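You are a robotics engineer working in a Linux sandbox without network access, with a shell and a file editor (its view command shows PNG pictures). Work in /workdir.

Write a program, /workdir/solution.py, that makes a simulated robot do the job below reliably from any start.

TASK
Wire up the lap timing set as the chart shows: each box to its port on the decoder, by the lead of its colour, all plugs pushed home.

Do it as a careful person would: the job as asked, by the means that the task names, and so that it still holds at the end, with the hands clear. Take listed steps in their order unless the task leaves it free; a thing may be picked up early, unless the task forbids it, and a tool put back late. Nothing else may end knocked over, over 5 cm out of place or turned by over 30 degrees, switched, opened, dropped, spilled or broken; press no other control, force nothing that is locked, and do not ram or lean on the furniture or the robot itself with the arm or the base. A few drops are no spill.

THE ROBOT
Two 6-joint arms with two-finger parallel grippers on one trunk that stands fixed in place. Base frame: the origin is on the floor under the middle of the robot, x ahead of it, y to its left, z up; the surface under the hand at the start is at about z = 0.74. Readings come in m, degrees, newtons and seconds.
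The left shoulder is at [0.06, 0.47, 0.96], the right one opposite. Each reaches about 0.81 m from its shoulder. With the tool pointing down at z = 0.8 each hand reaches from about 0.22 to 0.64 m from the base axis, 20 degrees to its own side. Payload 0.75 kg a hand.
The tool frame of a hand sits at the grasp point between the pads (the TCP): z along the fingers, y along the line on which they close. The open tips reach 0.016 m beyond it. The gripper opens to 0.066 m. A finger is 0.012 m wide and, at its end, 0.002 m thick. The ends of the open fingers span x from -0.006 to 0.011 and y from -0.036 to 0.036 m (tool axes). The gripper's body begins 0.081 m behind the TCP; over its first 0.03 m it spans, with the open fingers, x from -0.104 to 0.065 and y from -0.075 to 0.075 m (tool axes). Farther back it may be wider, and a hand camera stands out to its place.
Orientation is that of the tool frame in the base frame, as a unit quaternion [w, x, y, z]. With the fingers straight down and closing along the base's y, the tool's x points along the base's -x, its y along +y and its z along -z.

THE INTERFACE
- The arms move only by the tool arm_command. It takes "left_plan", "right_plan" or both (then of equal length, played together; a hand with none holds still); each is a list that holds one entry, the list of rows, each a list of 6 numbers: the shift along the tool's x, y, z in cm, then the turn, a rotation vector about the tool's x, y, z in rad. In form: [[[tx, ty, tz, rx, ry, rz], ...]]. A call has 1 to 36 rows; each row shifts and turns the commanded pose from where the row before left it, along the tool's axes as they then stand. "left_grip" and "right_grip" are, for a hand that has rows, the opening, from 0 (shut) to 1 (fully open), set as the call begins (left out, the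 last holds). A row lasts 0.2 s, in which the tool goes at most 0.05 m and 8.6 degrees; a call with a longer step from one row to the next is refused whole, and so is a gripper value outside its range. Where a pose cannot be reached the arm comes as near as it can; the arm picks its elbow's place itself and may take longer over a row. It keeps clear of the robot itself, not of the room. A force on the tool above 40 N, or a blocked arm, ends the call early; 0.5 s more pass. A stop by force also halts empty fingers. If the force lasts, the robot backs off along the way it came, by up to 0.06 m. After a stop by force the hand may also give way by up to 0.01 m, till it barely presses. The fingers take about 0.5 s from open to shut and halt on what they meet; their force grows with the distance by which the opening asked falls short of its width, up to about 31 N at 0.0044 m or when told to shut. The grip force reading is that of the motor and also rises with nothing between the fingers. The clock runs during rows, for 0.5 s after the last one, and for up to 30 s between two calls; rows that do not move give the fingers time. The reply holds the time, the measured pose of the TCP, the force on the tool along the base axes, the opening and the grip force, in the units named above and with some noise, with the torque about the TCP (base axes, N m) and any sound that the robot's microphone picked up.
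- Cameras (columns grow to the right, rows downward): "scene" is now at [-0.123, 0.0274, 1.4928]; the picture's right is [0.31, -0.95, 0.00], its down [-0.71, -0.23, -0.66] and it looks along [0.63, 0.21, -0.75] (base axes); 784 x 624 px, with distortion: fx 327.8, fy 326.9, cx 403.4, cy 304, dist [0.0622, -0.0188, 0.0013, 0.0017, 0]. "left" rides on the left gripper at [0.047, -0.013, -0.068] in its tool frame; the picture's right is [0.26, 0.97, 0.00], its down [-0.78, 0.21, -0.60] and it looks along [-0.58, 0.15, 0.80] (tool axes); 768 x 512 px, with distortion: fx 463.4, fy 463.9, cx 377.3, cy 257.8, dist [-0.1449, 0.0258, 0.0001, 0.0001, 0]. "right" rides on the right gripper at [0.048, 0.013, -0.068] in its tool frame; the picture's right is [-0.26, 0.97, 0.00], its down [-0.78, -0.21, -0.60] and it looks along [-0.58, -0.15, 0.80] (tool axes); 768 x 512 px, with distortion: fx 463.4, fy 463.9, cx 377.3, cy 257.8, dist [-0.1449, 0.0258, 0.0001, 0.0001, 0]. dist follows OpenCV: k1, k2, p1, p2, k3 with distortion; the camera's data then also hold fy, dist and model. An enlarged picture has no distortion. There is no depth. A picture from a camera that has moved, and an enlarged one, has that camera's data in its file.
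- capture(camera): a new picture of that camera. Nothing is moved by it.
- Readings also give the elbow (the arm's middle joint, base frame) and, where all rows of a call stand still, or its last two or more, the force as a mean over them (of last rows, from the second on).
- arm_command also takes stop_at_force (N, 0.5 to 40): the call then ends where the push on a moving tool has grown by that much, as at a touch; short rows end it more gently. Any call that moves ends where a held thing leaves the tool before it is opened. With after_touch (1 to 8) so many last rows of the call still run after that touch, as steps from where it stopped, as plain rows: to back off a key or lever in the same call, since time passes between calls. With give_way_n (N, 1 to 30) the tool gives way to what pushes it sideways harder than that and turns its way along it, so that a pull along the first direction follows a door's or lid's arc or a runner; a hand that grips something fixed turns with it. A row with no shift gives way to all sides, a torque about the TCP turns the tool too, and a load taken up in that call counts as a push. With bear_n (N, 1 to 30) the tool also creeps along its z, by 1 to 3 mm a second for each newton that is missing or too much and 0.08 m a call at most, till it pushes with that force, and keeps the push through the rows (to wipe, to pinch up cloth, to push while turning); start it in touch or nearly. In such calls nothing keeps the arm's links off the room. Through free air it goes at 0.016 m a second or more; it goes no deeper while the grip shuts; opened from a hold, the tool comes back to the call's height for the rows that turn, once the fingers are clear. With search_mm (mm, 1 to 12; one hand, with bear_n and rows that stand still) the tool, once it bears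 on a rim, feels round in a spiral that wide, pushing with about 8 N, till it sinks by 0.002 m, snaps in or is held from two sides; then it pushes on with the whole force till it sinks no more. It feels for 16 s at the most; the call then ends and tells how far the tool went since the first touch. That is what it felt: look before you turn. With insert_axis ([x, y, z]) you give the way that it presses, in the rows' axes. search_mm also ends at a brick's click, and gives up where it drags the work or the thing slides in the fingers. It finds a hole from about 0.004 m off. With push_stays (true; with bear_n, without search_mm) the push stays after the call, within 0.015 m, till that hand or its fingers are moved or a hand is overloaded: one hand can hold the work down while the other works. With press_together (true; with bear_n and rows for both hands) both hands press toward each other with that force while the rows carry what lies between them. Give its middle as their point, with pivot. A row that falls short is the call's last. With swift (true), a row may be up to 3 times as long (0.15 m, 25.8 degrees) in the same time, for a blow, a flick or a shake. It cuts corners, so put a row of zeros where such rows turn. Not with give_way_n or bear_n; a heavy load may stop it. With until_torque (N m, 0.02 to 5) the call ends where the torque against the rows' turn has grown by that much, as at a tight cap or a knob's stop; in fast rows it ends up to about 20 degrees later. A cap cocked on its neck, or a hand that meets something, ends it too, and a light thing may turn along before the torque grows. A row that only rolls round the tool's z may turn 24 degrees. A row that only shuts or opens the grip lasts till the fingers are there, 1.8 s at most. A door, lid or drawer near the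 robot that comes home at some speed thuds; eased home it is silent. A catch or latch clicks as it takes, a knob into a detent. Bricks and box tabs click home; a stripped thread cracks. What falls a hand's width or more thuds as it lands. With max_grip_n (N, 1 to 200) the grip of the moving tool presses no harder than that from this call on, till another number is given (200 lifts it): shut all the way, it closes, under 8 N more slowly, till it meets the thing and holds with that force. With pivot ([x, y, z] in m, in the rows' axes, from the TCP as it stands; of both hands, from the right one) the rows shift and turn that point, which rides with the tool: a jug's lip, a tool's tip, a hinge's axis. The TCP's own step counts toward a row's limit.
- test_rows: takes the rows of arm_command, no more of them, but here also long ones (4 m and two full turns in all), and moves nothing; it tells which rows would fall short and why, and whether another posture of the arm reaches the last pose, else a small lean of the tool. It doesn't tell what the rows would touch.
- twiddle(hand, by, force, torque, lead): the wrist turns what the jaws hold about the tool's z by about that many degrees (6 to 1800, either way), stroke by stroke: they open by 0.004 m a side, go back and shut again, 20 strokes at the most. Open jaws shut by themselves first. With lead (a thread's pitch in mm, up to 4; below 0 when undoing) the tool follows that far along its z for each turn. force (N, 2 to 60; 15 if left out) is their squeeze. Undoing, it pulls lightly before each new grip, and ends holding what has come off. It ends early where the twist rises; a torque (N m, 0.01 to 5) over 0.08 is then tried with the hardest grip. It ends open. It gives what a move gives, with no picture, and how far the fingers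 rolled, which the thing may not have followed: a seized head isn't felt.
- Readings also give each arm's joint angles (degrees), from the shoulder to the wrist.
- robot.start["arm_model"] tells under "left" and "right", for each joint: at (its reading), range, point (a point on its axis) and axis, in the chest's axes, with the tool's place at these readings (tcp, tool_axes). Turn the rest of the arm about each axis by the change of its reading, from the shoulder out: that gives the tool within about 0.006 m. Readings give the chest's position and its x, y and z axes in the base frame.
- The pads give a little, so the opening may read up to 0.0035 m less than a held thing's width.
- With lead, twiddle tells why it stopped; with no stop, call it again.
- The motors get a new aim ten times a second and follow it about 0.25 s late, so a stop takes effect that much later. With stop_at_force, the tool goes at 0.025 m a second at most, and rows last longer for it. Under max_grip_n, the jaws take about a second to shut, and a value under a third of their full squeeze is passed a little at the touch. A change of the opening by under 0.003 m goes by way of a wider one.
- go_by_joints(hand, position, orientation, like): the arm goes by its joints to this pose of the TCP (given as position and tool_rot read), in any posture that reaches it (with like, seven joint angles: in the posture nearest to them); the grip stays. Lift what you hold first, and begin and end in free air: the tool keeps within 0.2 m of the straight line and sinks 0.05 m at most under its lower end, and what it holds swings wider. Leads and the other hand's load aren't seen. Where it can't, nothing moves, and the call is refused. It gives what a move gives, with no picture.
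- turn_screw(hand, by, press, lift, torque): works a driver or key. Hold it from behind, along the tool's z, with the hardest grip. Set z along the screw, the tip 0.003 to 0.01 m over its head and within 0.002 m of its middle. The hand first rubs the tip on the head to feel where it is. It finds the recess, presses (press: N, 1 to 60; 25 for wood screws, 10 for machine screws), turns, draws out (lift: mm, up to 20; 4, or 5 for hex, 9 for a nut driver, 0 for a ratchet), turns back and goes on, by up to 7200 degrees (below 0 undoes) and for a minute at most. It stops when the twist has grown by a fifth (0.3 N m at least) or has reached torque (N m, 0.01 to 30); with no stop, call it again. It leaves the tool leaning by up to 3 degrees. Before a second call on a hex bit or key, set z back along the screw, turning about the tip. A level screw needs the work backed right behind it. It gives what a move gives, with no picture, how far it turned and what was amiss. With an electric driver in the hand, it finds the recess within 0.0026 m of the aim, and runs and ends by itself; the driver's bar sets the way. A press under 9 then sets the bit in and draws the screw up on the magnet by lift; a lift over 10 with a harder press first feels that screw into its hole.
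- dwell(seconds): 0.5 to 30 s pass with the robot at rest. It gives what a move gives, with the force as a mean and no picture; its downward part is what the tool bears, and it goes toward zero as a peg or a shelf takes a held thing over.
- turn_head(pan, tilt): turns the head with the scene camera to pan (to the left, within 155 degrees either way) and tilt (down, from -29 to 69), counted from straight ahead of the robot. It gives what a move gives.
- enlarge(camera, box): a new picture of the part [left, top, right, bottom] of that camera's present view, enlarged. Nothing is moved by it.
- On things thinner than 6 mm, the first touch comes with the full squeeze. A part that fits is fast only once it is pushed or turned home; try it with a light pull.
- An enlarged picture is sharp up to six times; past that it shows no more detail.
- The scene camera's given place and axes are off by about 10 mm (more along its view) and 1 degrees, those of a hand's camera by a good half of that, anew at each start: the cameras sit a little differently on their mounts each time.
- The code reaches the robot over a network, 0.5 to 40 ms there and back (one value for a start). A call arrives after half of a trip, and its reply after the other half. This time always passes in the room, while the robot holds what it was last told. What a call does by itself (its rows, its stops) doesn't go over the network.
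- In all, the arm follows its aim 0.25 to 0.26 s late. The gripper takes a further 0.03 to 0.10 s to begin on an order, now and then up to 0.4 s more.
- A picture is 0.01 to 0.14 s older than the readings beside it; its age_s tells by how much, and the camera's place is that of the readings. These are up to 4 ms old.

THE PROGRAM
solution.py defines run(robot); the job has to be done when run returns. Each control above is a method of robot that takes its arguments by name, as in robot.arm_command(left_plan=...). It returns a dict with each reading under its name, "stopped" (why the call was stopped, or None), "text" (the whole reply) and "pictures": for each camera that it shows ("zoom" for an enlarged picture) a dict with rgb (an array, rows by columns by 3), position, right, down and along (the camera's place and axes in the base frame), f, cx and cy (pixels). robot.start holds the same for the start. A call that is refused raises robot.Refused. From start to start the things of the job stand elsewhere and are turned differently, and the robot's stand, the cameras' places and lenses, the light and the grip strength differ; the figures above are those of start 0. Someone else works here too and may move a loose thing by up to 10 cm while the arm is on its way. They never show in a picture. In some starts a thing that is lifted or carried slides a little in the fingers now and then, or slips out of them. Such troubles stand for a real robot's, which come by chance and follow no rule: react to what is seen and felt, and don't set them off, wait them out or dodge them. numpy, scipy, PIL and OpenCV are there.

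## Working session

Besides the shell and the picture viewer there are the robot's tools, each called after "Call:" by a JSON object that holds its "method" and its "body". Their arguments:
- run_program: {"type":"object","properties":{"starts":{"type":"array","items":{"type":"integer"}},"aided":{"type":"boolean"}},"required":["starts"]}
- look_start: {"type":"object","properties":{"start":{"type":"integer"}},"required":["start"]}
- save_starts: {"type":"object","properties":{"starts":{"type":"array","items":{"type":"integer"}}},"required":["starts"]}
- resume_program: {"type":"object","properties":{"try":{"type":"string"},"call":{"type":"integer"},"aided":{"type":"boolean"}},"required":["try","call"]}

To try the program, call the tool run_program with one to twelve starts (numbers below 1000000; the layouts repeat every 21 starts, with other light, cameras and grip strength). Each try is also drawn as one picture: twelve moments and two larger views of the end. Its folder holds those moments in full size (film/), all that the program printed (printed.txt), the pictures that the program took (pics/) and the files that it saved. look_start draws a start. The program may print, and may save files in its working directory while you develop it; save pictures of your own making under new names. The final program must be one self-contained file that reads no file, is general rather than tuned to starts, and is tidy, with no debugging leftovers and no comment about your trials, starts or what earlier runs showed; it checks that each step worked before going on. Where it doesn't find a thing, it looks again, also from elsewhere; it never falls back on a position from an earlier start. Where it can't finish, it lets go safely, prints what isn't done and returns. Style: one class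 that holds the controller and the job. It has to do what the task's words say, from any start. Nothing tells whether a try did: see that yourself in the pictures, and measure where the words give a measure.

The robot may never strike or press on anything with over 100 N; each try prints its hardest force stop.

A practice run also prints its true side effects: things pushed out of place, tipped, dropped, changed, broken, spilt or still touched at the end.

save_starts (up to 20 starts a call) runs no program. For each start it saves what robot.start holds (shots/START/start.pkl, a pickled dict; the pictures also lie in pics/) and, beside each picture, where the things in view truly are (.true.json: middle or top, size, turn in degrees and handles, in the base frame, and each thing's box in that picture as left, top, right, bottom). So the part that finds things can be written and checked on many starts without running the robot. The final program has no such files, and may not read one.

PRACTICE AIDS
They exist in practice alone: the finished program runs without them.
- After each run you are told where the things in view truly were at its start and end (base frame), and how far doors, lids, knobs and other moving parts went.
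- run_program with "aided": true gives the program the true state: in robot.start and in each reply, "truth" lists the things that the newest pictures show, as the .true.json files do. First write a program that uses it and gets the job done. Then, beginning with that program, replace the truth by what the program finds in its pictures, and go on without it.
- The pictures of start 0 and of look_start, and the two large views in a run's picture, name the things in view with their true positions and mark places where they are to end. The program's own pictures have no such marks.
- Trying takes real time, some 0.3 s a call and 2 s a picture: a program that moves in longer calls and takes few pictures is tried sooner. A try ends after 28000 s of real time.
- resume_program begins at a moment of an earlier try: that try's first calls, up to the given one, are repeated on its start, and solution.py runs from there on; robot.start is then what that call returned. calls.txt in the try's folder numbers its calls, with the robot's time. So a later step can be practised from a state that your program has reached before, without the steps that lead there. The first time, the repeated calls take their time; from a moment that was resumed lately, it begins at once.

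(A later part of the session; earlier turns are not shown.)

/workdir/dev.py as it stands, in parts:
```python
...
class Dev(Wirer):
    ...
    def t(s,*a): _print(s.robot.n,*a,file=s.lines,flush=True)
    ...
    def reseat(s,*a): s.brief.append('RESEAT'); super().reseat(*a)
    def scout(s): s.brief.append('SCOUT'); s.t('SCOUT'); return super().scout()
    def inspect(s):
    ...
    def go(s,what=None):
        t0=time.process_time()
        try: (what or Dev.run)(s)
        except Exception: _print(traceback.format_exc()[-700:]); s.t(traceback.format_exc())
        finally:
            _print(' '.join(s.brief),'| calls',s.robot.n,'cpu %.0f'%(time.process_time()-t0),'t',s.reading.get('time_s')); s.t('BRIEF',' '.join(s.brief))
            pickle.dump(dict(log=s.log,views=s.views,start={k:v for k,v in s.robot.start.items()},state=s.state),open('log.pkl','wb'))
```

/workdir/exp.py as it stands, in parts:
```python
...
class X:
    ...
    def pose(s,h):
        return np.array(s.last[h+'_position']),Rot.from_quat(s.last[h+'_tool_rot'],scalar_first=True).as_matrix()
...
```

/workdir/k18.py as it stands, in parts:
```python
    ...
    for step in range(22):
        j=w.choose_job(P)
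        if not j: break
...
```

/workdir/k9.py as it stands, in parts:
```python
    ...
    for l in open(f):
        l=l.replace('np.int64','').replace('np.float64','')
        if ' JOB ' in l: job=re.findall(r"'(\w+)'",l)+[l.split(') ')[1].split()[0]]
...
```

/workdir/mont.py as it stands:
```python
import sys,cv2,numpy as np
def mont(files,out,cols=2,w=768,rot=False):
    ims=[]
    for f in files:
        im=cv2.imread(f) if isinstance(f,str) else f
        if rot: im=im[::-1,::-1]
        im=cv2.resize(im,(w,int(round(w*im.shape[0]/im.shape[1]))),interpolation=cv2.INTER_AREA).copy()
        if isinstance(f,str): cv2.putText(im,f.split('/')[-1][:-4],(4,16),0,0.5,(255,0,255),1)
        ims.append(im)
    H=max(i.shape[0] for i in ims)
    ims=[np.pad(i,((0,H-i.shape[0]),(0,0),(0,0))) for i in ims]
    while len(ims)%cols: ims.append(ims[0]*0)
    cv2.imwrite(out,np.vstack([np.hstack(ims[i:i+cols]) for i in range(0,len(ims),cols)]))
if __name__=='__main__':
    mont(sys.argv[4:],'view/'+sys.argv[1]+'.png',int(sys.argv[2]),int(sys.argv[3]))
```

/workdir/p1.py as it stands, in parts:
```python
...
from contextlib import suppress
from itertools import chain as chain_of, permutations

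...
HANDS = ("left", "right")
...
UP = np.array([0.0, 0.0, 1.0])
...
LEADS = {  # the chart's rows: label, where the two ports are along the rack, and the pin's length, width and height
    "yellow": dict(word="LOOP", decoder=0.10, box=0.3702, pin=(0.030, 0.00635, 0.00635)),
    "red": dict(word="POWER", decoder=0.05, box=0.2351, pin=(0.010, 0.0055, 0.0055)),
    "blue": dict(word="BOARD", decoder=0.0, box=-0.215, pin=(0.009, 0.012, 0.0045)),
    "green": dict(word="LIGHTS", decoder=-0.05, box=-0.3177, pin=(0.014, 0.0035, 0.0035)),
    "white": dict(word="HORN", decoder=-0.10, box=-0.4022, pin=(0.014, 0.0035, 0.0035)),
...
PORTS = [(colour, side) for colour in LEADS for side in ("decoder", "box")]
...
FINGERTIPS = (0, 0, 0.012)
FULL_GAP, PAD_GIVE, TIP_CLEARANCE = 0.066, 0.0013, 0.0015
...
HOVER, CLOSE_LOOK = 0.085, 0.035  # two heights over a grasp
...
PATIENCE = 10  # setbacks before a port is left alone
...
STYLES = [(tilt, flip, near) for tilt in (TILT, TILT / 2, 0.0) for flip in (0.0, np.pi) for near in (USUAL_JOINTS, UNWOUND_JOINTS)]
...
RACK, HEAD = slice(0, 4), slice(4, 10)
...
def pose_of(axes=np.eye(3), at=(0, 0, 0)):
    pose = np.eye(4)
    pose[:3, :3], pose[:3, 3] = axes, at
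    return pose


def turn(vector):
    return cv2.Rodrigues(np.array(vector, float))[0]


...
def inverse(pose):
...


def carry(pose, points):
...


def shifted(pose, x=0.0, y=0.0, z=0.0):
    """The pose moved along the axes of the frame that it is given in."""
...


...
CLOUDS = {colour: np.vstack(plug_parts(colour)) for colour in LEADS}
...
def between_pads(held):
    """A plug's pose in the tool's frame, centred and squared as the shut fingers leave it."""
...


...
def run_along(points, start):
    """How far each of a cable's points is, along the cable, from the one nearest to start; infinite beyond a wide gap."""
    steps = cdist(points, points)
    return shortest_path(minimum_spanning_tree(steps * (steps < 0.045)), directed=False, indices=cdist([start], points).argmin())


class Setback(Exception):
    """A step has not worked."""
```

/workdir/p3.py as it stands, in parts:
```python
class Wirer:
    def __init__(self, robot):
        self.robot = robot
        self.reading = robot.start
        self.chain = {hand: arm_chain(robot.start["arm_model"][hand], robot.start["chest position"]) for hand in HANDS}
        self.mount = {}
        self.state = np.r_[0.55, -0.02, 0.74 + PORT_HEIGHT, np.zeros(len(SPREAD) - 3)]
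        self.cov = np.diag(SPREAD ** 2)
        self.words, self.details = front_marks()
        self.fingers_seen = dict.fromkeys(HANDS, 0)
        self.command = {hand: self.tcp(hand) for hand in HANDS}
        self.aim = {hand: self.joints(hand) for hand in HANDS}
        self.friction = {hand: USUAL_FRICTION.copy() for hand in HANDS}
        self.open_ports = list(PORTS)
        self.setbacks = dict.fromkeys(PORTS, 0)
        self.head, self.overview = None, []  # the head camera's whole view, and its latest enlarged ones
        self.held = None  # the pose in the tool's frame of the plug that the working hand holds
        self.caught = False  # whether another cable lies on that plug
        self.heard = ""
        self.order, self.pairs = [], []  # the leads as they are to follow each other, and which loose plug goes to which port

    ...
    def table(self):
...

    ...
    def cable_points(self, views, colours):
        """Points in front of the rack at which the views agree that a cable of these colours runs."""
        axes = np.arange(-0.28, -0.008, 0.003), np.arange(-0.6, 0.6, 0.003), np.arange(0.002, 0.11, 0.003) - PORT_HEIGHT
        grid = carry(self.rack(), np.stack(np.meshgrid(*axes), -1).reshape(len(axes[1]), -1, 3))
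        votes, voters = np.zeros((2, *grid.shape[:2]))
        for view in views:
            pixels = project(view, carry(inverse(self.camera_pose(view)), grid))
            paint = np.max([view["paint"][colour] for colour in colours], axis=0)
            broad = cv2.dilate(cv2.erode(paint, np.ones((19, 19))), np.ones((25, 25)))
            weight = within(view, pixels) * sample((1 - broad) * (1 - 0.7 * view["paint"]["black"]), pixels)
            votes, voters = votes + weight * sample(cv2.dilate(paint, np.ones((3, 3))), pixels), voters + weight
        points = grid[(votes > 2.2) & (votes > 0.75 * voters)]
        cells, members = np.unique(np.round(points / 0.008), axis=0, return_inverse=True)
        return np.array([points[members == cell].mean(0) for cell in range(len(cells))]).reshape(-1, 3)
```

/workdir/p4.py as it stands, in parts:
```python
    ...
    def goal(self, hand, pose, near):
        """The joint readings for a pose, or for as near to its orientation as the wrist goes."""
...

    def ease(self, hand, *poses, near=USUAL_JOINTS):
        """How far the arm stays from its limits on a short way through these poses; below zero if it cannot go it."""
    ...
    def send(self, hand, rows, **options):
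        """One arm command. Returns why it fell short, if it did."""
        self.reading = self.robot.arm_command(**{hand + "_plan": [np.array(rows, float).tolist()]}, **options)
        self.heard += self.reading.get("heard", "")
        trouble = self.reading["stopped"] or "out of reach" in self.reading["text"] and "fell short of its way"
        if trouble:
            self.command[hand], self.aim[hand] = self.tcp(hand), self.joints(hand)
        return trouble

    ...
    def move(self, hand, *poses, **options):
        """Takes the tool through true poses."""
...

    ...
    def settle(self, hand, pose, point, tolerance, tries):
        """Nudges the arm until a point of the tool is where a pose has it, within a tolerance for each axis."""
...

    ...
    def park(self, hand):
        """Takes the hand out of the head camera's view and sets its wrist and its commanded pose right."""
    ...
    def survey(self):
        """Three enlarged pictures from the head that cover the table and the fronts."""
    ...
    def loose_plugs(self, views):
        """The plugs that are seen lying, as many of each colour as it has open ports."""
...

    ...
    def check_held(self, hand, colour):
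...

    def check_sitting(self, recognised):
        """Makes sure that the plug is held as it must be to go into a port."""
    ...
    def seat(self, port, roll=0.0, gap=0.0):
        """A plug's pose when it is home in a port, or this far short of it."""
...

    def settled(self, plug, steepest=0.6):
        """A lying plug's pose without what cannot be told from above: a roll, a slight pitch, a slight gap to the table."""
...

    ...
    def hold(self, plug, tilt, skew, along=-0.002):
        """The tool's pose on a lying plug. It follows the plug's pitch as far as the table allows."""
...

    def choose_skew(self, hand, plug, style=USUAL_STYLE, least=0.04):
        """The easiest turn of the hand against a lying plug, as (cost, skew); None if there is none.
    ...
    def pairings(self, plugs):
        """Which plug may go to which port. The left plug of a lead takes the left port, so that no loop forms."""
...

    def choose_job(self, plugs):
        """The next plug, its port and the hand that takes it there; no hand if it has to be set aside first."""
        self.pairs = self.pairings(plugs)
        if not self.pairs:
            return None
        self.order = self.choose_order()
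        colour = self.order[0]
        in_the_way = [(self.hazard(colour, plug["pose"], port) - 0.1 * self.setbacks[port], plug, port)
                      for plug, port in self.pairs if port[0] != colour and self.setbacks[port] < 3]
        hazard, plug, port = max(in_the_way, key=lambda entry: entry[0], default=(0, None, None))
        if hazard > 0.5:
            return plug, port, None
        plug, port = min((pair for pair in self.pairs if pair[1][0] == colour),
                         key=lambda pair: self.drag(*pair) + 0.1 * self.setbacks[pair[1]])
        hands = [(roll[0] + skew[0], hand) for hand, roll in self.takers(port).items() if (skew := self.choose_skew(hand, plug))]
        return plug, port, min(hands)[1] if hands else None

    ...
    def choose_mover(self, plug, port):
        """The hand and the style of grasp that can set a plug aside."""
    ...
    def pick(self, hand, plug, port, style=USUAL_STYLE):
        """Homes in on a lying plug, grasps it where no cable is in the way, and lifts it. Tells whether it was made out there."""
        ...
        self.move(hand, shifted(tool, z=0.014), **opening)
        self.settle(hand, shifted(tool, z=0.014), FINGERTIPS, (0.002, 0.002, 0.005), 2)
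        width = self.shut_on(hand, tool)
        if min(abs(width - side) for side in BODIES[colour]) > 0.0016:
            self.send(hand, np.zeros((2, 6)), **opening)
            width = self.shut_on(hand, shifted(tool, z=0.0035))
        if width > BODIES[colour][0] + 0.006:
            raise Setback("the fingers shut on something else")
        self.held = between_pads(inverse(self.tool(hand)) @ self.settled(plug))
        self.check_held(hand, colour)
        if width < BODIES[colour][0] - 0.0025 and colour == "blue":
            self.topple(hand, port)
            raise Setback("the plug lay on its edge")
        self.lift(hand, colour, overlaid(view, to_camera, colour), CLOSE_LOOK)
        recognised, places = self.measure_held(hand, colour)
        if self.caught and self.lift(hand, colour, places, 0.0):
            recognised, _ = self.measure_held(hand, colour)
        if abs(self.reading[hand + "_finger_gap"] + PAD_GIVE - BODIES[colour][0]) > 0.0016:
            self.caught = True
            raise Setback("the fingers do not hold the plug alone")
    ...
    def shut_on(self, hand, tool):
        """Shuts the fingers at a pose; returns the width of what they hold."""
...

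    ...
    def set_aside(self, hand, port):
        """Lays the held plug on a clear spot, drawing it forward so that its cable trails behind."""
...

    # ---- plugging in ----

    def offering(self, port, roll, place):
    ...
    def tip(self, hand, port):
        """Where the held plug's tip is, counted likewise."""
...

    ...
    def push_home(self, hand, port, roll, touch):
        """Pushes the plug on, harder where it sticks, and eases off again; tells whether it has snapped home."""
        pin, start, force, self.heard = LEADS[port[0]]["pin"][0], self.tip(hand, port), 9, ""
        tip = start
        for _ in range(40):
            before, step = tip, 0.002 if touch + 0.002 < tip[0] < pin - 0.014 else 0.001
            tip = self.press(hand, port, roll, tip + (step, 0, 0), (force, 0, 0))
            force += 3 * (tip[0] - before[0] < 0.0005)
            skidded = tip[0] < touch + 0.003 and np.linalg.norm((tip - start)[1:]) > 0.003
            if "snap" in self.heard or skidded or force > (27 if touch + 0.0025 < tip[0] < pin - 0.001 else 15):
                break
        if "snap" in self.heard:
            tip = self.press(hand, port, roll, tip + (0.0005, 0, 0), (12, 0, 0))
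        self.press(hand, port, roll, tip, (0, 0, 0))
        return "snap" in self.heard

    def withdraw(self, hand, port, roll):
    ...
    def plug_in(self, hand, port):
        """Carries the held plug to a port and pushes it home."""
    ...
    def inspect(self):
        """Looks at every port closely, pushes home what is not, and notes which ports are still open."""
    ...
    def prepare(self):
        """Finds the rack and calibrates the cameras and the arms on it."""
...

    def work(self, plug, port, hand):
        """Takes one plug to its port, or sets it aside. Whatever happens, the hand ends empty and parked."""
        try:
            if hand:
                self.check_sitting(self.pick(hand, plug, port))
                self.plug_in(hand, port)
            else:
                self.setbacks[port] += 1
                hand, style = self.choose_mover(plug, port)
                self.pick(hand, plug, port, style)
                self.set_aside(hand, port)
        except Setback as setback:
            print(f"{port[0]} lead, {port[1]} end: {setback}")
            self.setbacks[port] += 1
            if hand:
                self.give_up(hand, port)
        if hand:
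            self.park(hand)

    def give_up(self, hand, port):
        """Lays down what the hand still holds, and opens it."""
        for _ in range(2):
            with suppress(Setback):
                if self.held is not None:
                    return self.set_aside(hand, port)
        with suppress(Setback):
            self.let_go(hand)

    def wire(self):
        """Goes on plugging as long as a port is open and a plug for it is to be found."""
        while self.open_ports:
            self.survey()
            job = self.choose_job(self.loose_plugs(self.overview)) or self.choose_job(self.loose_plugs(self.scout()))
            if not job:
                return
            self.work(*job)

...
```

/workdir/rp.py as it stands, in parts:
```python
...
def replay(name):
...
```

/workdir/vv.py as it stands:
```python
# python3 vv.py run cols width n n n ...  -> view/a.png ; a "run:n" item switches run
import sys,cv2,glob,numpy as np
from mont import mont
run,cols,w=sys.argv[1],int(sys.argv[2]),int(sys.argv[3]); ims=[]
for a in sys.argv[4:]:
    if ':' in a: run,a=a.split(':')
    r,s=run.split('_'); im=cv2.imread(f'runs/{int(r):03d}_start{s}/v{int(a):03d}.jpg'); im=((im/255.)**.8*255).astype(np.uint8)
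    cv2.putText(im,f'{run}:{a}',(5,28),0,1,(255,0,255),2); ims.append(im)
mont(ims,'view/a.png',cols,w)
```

View /workdir/view/a.png

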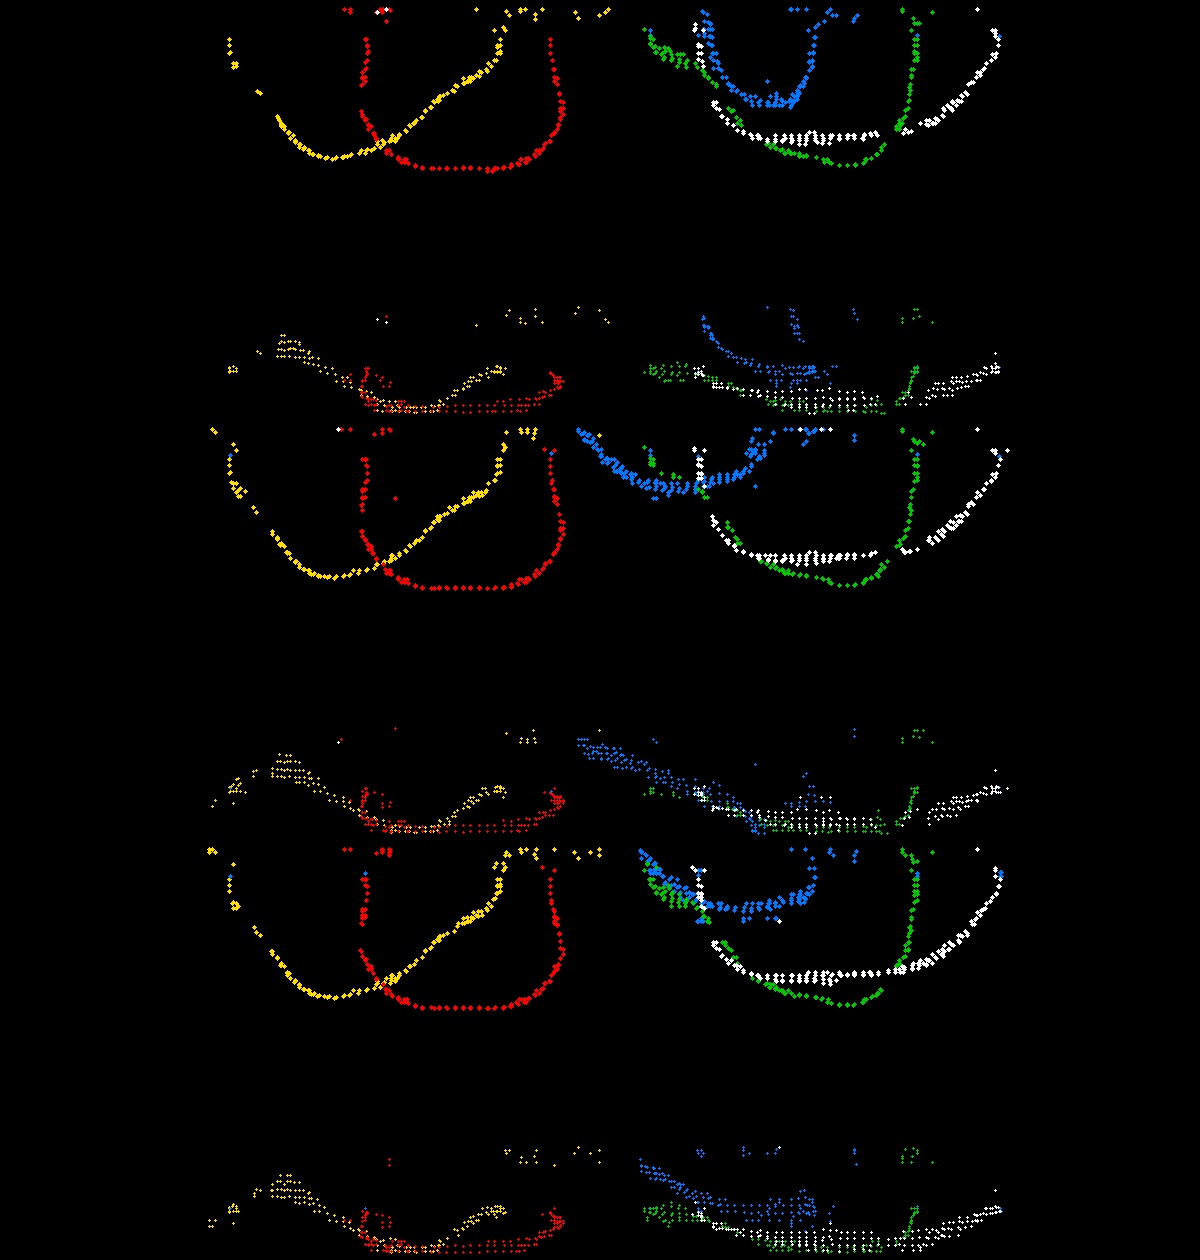

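```bash
cd /workdir && python3 - <<'E'
p1=open('p1.py').read(); p3=open('p3.py').read(); p4=open('p4.py').read(); d=open('dev.py').read()
def sub(s,a,b):
    assert s.count(a)==1,(a,s.count(a)); return s.replace(a,b)
p1=sub(p1,'''    return shortest_path(minimum_spanning_tree(steps * (steps < 0.045)), directed=False, indices=cdist([start], points).argmin())
''','''    links = (steps < 0.016) | (minimum_spanning_tree(steps * (steps < 0.05)).toarray() > 0)
    return shortest_path(steps * links, directed=False, indices=cdist([start], points).argmin())
''')
p3=sub(p3,"np.arange(-0.28, -0.008, 0.003)","np.arange(-0.28, -0.024, 0.003)")
p3=sub(p3,'''        self.heard = ""
''','''        self.sounds = []
''')
p3=sub(p3,'''        self.setbacks = dict.fromkeys(PORTS, 0)
''','''        self.setbacks = dict.fromkeys(PORTS, 0)
        self.misses = dict.fromkeys(PORTS, 0)  # how often in a row no hand has got hold of the port's plug
''')
p4=sub(p4,'''        self.heard += self.reading.get("heard", "")
''','''        self.sounds += [sound for sound in ("snap", "pop") if sound in self.reading.get("heard", "")]
''')
p4=sub(p4,'''        pin, start, force, self.heard = LEADS[port[0]]["pin"][0], self.tip(hand, port), 9, ""
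''','''        pin, start, force, snaps = LEADS[port[0]]["pin"][0], self.tip(hand, port), 9, self.sounds.count("snap")
''')
p4=sub(p4,'''if "snap" in self.heard or skidded''','''if self.sounds.count("snap") > snaps or skidded''')
p4=sub(p4,'''        if "snap" in self.heard:
''','''        if self.sounds.count("snap") > snaps:
''')
p4=sub(p4,'''        return "snap" in self.heard
''','''        return self.sounds.count("snap") > snaps
''')
p4=sub(p4,'''        self.held = between_pads(inverse(self.tool(hand)) @ self.settled(plug))
        self.check_held(hand, colour)
''','''        self.held = between_pads(inverse(self.tool(hand)) @ self.settled(plug))
        self.check_held(hand, colour)
        self.misses[port] = 0
''')
p4=sub(p4,'''    # ---- plugging in ----
''','''    # ---- fetching a plug that has strayed ----

    def choose_pinch(self, colour, cable, points, obstacles):
        """The first of these points of a cable at which a hand can take it alone, with that hand, its posture and its pose."""
        for point in points:
            around = cable[np.linalg.norm(cable - point, axis=1) < 0.02, :2]
            run = np.linalg.svd(around - around.mean(0))[2][0]
            stretch = dict(colour=colour, pose=pose_of(turn(np.arctan(run[1] / run[0]) * UP), point))
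            options = []
            for hand, style in product(HANDS, STYLES):
                if len(around) > 3 and (skew := self.choose_skew(hand, stretch, style)):
                    tool = shifted(self.hold(stretch, style[0], skew[1], along=0.002), z=-0.002)
                    if not (np.abs(carry(inverse(tool), obstacles) - (0, 0, -0.02)) < (0.016, 0.02, 0.04)).all(1).any():
                        options.append((skew[0], hand, style[2], tool))
            if options:
                return min(options, key=lambda option: option[0])[1:]
        raise Setback("there is no place to take its cable")

    def retrieve(self, port, views):
        """Draws a plug that cannot be seen or reached out into the open by its cable."""
        colour, homed = port[0], [other for other in PORTS if other not in self.open_ports]
        cable, others = (self.cable_points(views, colours) for colours in ([colour], set(LEADS) - {colour}))
        if len(cable) < 10:
            raise Setback("its cable is not to be seen")
        anchors = [carry(self.seat(other), (-0.025, 0, 0)) for other in homed if other[0] == colour]
        run = run_along(cable, anchors[0] if anchors else cable[cable[:, 0].argmin()])
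        cable, run = cable[np.isfinite(run)], run[np.isfinite(run)]
        far = run.max() - 0.015 * (self.setbacks[port] % 4)
        points = [cable[np.abs(run - reach).argmin()] for reach in np.arange(far, 0.04 * len(anchors), -0.012)]
        obstacles = np.vstack([others] + [carry(self.seat(other), CLOUDS[other[0]]) for other in homed])
        hand, near, tool = self.choose_pinch(colour, cable, points, obstacles)
        slack = run[cdist([tool[:3, 3]], cable).argmin()]

        def merit(end):
            strain = sum(max(0, np.linalg.norm(end[:3, 3] - anchor) - slack) for anchor in anchors)
            return np.linalg.norm(end[:3, 3] - cable[run.argmax()]) - 0.8 * abs(end - tool)[1, 3] - 5 * strain
        ends = [pose_of(tool[:3, :3], (self.state[RACK][0] - back, tool[1, 3] + aside, self.table() + height))
                for back in np.arange(0.08, 0.23, 0.02) for aside in np.arange(-0.15, 0.16, 0.05) for height in (0.08, 0.14)]
        end = max((end for end in ends if self.ease(hand, tool, end, near=near) > 0), key=merit, default=shifted(tool, z=HOVER))
        try:
            self.fly(hand, shifted(tool, z=0.02), near, **{hand + "_grip": 0.018 / FULL_GAP})
            self.settle(hand, shifted(tool, z=0.02), FINGERTIPS, (0.002, 0.002, 0.005), 2)
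            if not 0.002 < self.shut_on(hand, tool) < 0.007:
                raise Setback("the fingers have missed its cable")
            self.move(hand, shifted(tool, z=0.015), end)
        finally:
            self.give_up(hand, port)
            self.park(hand)

    # ---- plugging in ----
''')
p1=sub(p1,"from itertools import chain as chain_of, permutations","from itertools import chain as chain_of, permutations, product")
a=p4.index("    def work(self"); b=p4.index("    def give_up(")
p4=p4[:a]+'''    def work(self, plug, port, hand):
        """Takes one plug to its port, or sets it aside. Whatever happens, the hand ends empty and parked."""
        self.misses[port] += 1
        try:
            if hand:
                self.check_sitting(self.pick(hand, plug, port))
                self.plug_in(hand, port)
            else:
                self.setbacks[port] += 1
                hand, style = self.choose_mover(plug, port)
                self.pick(hand, plug, port, style)
                self.set_aside(hand, port)
        except Setback as setback:
            print(f"{port[0]} lead, {port[1]} end: {setback}")
            self.setbacks[port] += 1
            if hand:
                self.give_up(hand, port)
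        if hand:
            self.park(hand)

'''+p4[b:]
a=p4.index("    def wire(self"); b=p4.index("        except Setback as setback:\n            print(f\"Stopping")
p4=p4[:a]+'''    def strayed(self, views):
        """Notes which plugs lie where. Returns an open port for which there is none to be had, if there is one."""
        self.pairs = self.pairings(self.loose_plugs(views))
        served = [port for _, port in self.pairs if self.misses[port] < 2]
        return next((port for port in self.open_ports if port not in served and self.setbacks[port] < PATIENCE), None)

    def wire(self):
        """Goes on plugging as long as a port is open and worth another try."""
        while any(self.setbacks[port] < PATIENCE for port in self.open_ports):
            self.survey()
            views = self.overview + (self.scout() if self.strayed(self.overview) else [])
            port = self.strayed(views)
            if not port:
                self.work(*self.choose_job())
                continue
            try:
                self.retrieve(port, views)
            except Setback as setback:
                print(f"{port[0]} lead, {port[1]} end: {setback}")
            self.setbacks[port] += 1
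            self.misses[port] = 0

    def run(self):
        try:
            self.prepare()
            for _ in range(4):
                self.wire()
                pops = self.sounds.count("pop")
                self.inspect()
                if not self.open_ports and self.sounds.count("pop") == pops:
                    break
'''+p4[b:]
p4=sub(p4,'''    def choose_job(self, plugs):
        """The next plug, its port and the hand that takes it there; no hand if it has to be set aside first."""
        self.pairs = self.pairings(plugs)
        if not self.pairs:
            return None
        self.order''','''    def choose_job(self):
        """The next plug, its port and the hand that takes it there; no hand if it has to be set aside first."""
        self.order''')
d=sub(d,'''    def scout(s):''','''    def retrieve(s,port,views):
        s.brief.append(f'{s.robot.n}:TUG{port[0][0]}{port[1][0]}'); s.t('TUG',port); super().retrieve(port,views)
    def choose_pinch(s,*a):
        r=super().choose_pinch(*a); s.t('  PINCH',r[0],r[2][:3,3]*1000,r[2][:3,2]); return r
    def scout(s):''')
open('p1.py','w').write(p1); open('p3.py','w').write(p3); open('p4.py','w').write(p4); open('dev.py','w').write(d)
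E
sed -i 's/j=w.choose_job(P)$/w.pairs=w.pairings(P); j=w.pairs and w.choose_job()/' k18.py
cat > k20.py <<'E'
# retrieve dry run
from rp import *
import sys
w,V=replay(sys.argv[1])
def fly(h,T,near,**k): print('  fly',h,T[:3,3]*1000,'z',T[:3,2],'q',np.degrees(w.goal(h,T,near)))
w.fly=fly; w.settle=lambda *a:None; w.shut_on=lambda *a:.004; w.move=lambda h,*P:print('  move',[p[:3,3]*1000 for p in P]); w.give_up=w.park=lambda *a:None
for n in map(int,sys.argv[2:]):
    ks=[k for k in sorted(w.views) if n-2<=k<=n+28][:15]; views=[V(k,True) for k in ks]
    for c in ('blue','red','green'):
      keep=list(w.open_ports)
      if c!='blue': w.open_ports=keep+[(c,'decoder')]
      t0=time.time(); print(n,c,w.open_ports)
      try: w.retrieve((c,'decoder'),views)
      except Setback as e: print(e)
      print('  %.1fs'%(time.time()-t0)); w.open_ports=keep
E
python3 k20.py 20_10 508 846
```

```text
508 blue [('blue', 'decoder')]
  fly right [ 493.62 -157.57  856.87] z [ 0.64  0.03 -0.77] q [ 46.07  29.43  98.79 123.   -34.06  85.29]
  move [array([ 493.62, -157.57,  851.87]), array([ 305.66, -207.57,  882.08])]
  4.4s
508 red [('blue', 'decoder'), ('red', 'decoder')]
  fly left [465.3   -0.48 808.96] z [ 0.64  0.09 -0.77] q [ 61.25  57.85  54.   134.1  -60.91  87.57]
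  move [array([465.3 ,  -0.48, 803.96]), array([305.66,  -0.48, 882.08])]
  4.0s
508 green [('blue', 'decoder'), ('green', 'decoder')]
  fly right [ 360.69 -280.31  775.56] z [ 0.19  0.62 -0.77] q [ 15.31  23.79 137.26  92.67  32.06  32.37]
  move [array([ 360.69, -280.31,  770.56]), array([ 305.66, -380.31,  822.08])]
  20.0s
846 blue [('blue', 'decoder')]
  fly right [ 442.49 -185.46  876.04] z [ 0.13 -0.63 -0.77] q [ 50.01  47.31  61.25 -34.22  96.09 -48.91]
  move [array([ 442.49, -185.46,  871.04]), array([ 305.92, -185.46,  882.5 ])]
  5.0s
846 red [('blue', 'decoder'), ('red', 'decoder')]
  fly right [491.04   6.9  809.04] z [ 0.62  0.16 -0.77] q [ 56.38  52.89  64.13 134.97 -41.    69.77]
  move [array([491.04,   6.9 , 804.04]), array([305.92,   6.9 , 882.5 ])]
  4.4s
846 green [('blue', 'decoder'), ('green', 'decoder')]
  fly right [ 360.71 -286.67  775.98] z [ 0.17  0.62 -0.77] q [ 13.65  23.8  136.94  89.06  33.03  33.  ]
  move [array([ 360.71, -286.67,  770.98]), array([ 345.92, -386.67,  882.5 ])]
  18.0s
```

```bash
cd /workdir && python3 - <<'E'
p4=open('p4.py').read()
def sub(s,a,b):
    assert s.count(a)==1,(a,s.count(a)); return s.replace(a,b)
p4=sub(p4,'''            return np.linalg.norm(end[:3, 3] - cable[run.argmax()]) - 0.8 * abs(end - tool)[1, 3] - 5 * strain
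        ends = [pose_of(tool[:3, :3], (self.state[RACK][0] - back, tool[1, 3] + aside, self.table() + height))
                for back in np.arange(0.08, 0.23, 0.02) for aside in np.arange(-0.15, 0.16, 0.05) for height in (0.08, 0.14)]
''','''            return np.linalg.norm(end[:2, 3] - cable[run.argmax(), :2]) - 0.8 * abs(end - tool)[1, 3] - 0.2 * end[2, 3] - 5 * strain
        ends = [pose_of(tool[:3, :3], (x, tool[1, 3] + aside, self.table() + height)) for height in (0.07, 0.10, 0.14)
                for x in np.linspace(0.345, self.state[RACK][0] - 0.08, 5) for aside in np.arange(-0.15, 0.16, 0.05)]
''')
open('p4.py','w').write(p4)
E
python3 k20.py 20_10 508 | head -4; ls runs/020_start10/snap3[0-4]*; sed -n '314,319p' runs/020_start10/calls.txt | cut -c1-100
cat > solution.py <<'E'
import sys; sys.path.insert(0,'/workdir')
import dev
def run(robot):
    d=dev.Dev(robot,resume=('020_start10',317)); d.limit=520; d.go()
E
```

```text
508 blue [('blue', 'decoder')]
  fly right [ 493.62 -157.57  856.87] z [ 0.64  0.03 -0.77] q [ 46.07  29.43  98.79 123.   -34.06  85.29]
  move [array([ 493.62, -157.57,  851.87]), array([ 345.  , -157.57,  812.08])]
  5.1s
runs/020_start10/snap317.pkl
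runs/020_start10/snap337.pkl
314 384.4 s arm_command
315 385.5 s arm_command
316 388.5 s arm_command
317 389.3 s go_by_joints
318 389.3 s enlarge
319 389.5 s enlarge
```

Call:
{"method": "resume_program", "body": {"try": "020_start10", "call": 317, "aided": true}}

```text
start 10: the program ran to its end; ended at 753 s after 239 calls; force stops 0; side effects: none; picture: runs/021_start10/film.png
truly, at the start (base frame, m): yellow lead middle [0.32, 0.095, 0.745]; yellow plug middle [0.416, 0.16, 0.747], turned -76.0 degrees; yellow plug middle [0.455, 0.107, 0.747], turned -70.0 degrees; red lead middle [0.3, 0.224, 0.743]; red plug middle [0.384, 0.302, 0.747], turned -61.0 degrees; red plug middle [0.415, 0.247, 0.747], turned -69.0 degrees; blue lead middle [0.314, -0.187, 0.743]; blue plug middle [0.428, -0.206, 0.746], turned -116.0 degrees; blue plug middle [0.401, -0.263, 0.746], turned -116.0 degrees; green lead middle [0.354, -0.314, 0.743]; green plug middle [0.477, -0.272, 0.747], turned -121.0 degrees; green plug middle [0.444, -0.326, 0.747], turned -121.0 degrees; white lead middle [0.347, 0.033, 0.743]; white plug middle [0.461, -0.001, 0.747], turned -122.0 degrees; white plug middle [0.426, -0.055, 0.747], turned -122.0 degrees
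truly, at the end (base frame, m): yellow lead middle [0.345, 0.18, 0.749]; yellow plug middle [0.48, 0.231, 0.748], turned -89.0 degrees; yellow plug middle [0.456, 0.107, 0.747], turned -100.0 degrees; red lead middle [0.3, 0.224, 0.743]; red plug middle [0.384, 0.302, 0.747], turned -61.0 degrees; red plug middle [0.416, 0.247, 0.747], turned -68.0 degrees; blue lead middle [0.428, -0.215, 0.763]; blue plug middle [0.563, -0.203, 0.748], turned -89.0 degrees; blue plug middle [0.514, -0.265, 0.786], turned -91.0 degrees; green lead middle [0.419, -0.253, 0.761]; green plug middle [0.517, -0.1, 0.785], turned -89.0 degrees; green plug middle [0.517, -0.368, 0.785], turned -91.0 degrees; white lead middle [0.422, -0.291, 0.764]; white plug middle [0.516, -0.15, 0.785], turned -90.0 degrees; white plug middle [0.516, -0.452, 0.785], turned -91.0 degrees
Traceback (most recent call last):
  File "/workdir/dev.py", line 118, in go
    try: (what or Dev.run)(s)
         ~~~~~~~~~~~~~~~~~^^^
  File "core", line 1540, in run
  File "core", line 1527, in wire
  File "/workdir/dev.py", line 110, in work
    if s.robot.n>s.limit: raise RuntimeError('too many calls')
                          ^^^^^^^^^^^^^^^^^^^^^^^^^^^^^^^^^^^^
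RuntimeError: too many calls

SCOUT 348:bdR!+plug_is_not_where_it_was_seen SCOUT 385:bdS+there_is_no_place_to_lay_plug SCOUT 416:TUGbd SCOUT 454:bdR!+plug_is_not_where_it_was_seen SCOUT 491:bdR!+plug_is_not_where_it_was_seen SCOUT 528:TUGbd 540:ybS | calls 556 cpu 75 t 752.5
```

```bash
cd /workdir && grep -v "look marks" runs/021_start10/trace.txt | awk '!/drive/ || ($1>416 && $1<428) || ($1>528 && $1<540)' | sed 's/np.int64//; s/  */ /g; s/ dq \[[^]]*\]//' | cut -c1-200 | head -70
```

```text
320 SURVEY [26, 11, 7] r(382,305,31|1.4) r(414,250,24|1.4) y(402,159,15|1.4) y(442,105,24|1.4)
320 SCOUT
348 SURVEY [26, 11, 7, 11, 23, 22, 0, 12, 5, 9, 21, 25, 4, 9, 8] r(379,303,28|1.4) r(412,250,19|1.4) y(403,158,15|1.4) y(441,106,15|1.5) b(505,-263,0|0.7)
348 ORDER bry 
348 JOB ('blue', 'decoder') right [ 505. -264.] 0
350 PRINT blue lead, decoder end: the plug is not where it was seen
351 grip 0.027 0.027
357 SURVEY [25, 11, 7] r(383,306,31|1.4) r(414,250,24|1.4) y(403,158,15|1.4) y(443,105,24|1.4)
357 SCOUT
385 SURVEY [25, 11, 7, 11, 23, 22, 0, 12, 5, 9, 23, 23, 5, 11, 8] r(379,303,28|1.4) r(412,250,19|1.4) y(404,159,15|1.4) y(442,106,15|1.4) b(513,-225,92|0.7)
385 ORDER bry 
385 JOB ('blue', 'decoder') None [ 513.7 -225. ] 92
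385 PRINT blue lead, decoder end: there is no place to lay the plug
388 SURVEY [26, 11, 7] r(383,306,31|1.4) r(414,250,24|1.4) y(404,159,19|1.4) y(443,105,24|1.4)
388 SCOUT
416 SURVEY [26, 11, 7, 11, 24, 21, 0, 10, 5, 10, 21, 22, 6, 9, 8] r(379,304,28|1.4) r(412,250,19|1.4) y(403,160,12|1.4) y(441,106,15|1.5)
416 TUG ('blue', 'decoder')
416 PINCH right [ 489.2 -153.2 846.1] [ 0.6 0. -0.8]
417 drive r [ 489 -151 865] err [-0.5 -1.1 -4.7] rot 0.7 q [ 47 29 99 125 -34 82] F [-11.2, -10.2, 3.4] 
418 drive r [ 489 -151 845] err [-0.1 -1.6 -0.3] rot 0.3 q [ 46 30 100 121 -32 87] F [1.7, 3.3, 5.1] 
419 grip 0.0 0.0
420 grip 0.027 0.027
421 drive r [ 469 -155 876] err [-0.7 0.8 0.8] rot 0.4 q [ 48 24 103 125 -35 84] F [11.3, 11.2, -7.5] 
422 drive r [ 340 -470 1000] err [-1. -0. 7.] rot 1.3 q [ 16 -36 141 147 -44 54] F [13.2, 1.1, 1.9] 
423 PRINT blue lead, decoder end: the fingers have missed its cable
426 SURVEY [26, 11, 7] r(383,306,31|1.4) r(414,250,24|1.4) y(404,159,19|1.4) y(443,105,24|1.4)
426 SCOUT
427 drive l [420 417 948] err [-1.3 -0. -1.9] rot 0.3 q [ 13 -13 137 153 -21 33] F [-12.2, 1.6, -0.6] 
454 SURVEY [26, 11, 7, 10, 24, 23, 0, 11, 5, 11, 21, 23, 5, 9, 7] r(383,306,31|1.4) r(412,250,19|1.4) y(404,159,19|1.4) y(441,106,15|1.5) b(503,-137,19|0.7)
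454 ORDER bry 
454 JOB ('blue', 'decoder') right [ 503.2 -137.4] 20
456 PRINT blue lead, decoder end: the plug is not where it was seen
457 grip 0.027 0.027
463 SURVEY [26, 11, 7] r(383,306,31|1.4) r(414,250,24|1.4) y(404,159,19|1.4) y(443,105,24|1.4)
463 SCOUT
491 SURVEY [26, 11, 7, 11, 23, 22, 0, 10, 5, 9, 19, 24, 6, 10, 6] r(379,304,28|1.4) r(412,250,19|1.4) y(403,160,12|1.4) y(441,106,15|1.5) b(503,-136,19|0.8)
491 ORDER bry 
491 JOB ('blue', 'decoder') right [ 503.1 -136.7] 20
493 PRINT blue lead, decoder end: the plug is not where it was seen
494 grip 0.027 0.027
500 SURVEY [26, 11, 7] r(383,306,31|1.4) r(414,250,24|1.4) y(404,159,19|1.4) y(443,105,24|1.4)
500 SCOUT
528 SURVEY [26, 11, 7, 10, 22, 23, 0, 11, 5, 10, 21, 24, 4, 12, 8] r(379,304,28|1.4) r(412,250,19|1.4) y(402,160,12|1.4) y(441,106,15|1.5) b(504,-135,19|0.8)
528 TUG ('blue', 'decoder')
528 PINCH right [ 493.6 -161.9 844. ] [ 0.6 -0. -0.8]
529 drive r [ 494 -160 864] err [ 0.8 0.3 -1.3] rot 0.2 q [ 47 30 96 125 -40 89] F [-11.2, -10.9, 3.8] 
530 drive r [ 494 -160 844] err [-0.6 -2.2 -2. ] rot 0.6 q [ 47 32 97 122 -39 92] F [1.8, 1.9, 5.6] 
531 drive r [ 494 -159 844] err [-1.1 -0.2 -1.5] rot 0.4 q [ 47 32 97 122 -38 92] F [-9.3, -8.6, 5.0] 
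532 grip 0.0 0.0027
533 drive r [ 347 -158 815] err [-0.3 0.2 1.9] rot 0.4 q [ 64 25 119 111 -42 123] F [7.4, 10.4, -8.8] 
534 grip 0.027 0.0266
535 drive r [ 327 -157 851] err [-0.2 1.1 -1.2] rot 0.2 q [ 68 19 120 117 -46 118] F [6.2, 12.2, -8.6] 
536 drive r [ 340 -470 1000] err [-0.7 1.4 3.7] rot 0.8 q [ 16 -35 142 147 -44 54] F [2.2, 2.7, -7.2] 
540 SURVEY [26, 11, 7] r(383,306,31|1.4) r(414,250,24|1.4) y(404,159,19|1.4) y(443,105,24|1.4)
540 SURVEY [26, 11, 7] r(383,306,31|1.4) r(414,250,24|1.4) y(404,159,19|1.4) y(443,105,24|1.4)
540 ORDER ry yb:1.0
540 JOB ('yellow', 'box') None [404. 159.7] 20
540 SPOT [465.6 234.7] 0
540 MOVER left [40. 0.] [ 40. 30. 110. 100. -25. 100.]
542 spot [401.9 158.5 747.8] yaw 15 pitch 0 TRUTH err [-4.4 1.2 0.8] yaw 15 tilt 90
544 spot [402.1 158.9 748. ] yaw 16 pitch -0 TRUTH err [-4.3 1.6 0.9] yaw 15 tilt 90
547 grip 0.0 0.0125
549 held True [-0. -1.3] [ 0. -0.1 0. ] tilt 40 pitch -0 gap 0.0125 TRUTH err [-4. 1.6 2.2] yaw 15 tilt 89
549 SPOT [465.6 234.1] 0
553 grip 0.027 0.0266
556 Traceback (most recent call last):
 File "/workdir/dev.py", line 118, in go
 try: (what or Dev.run)(s)
 ~~~~~~~~~~~~~~~~~^^^
 File "core", line 1540, in run
```

```bash
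cd /workdir && ls runs/021_start10/v*.jpg | sed 's/.*v//; s/.jpg//' | tr '\n' ' '; python3 vv.py 21_10 2 760 404 406 538 540
```

```text
318 319 320 322 324 326 328 330 332 336 338 340 342 344 346 350 355 356 357 359 361 363 365 367 369 373 375 377 379 381 383 386 387 388 390 392 394 396 398 400 404 406 408 410 412 414 424 425 426 428 430 432 434 436 438 442 444 446 448 450 452 456 461 462 463 465 467 469 471 473 475 479 481 483 485 487 489 493 498 499 500 502 504 506 508 510 512 516 518 520 522 524 526 538 539 540 542 544 549 
```

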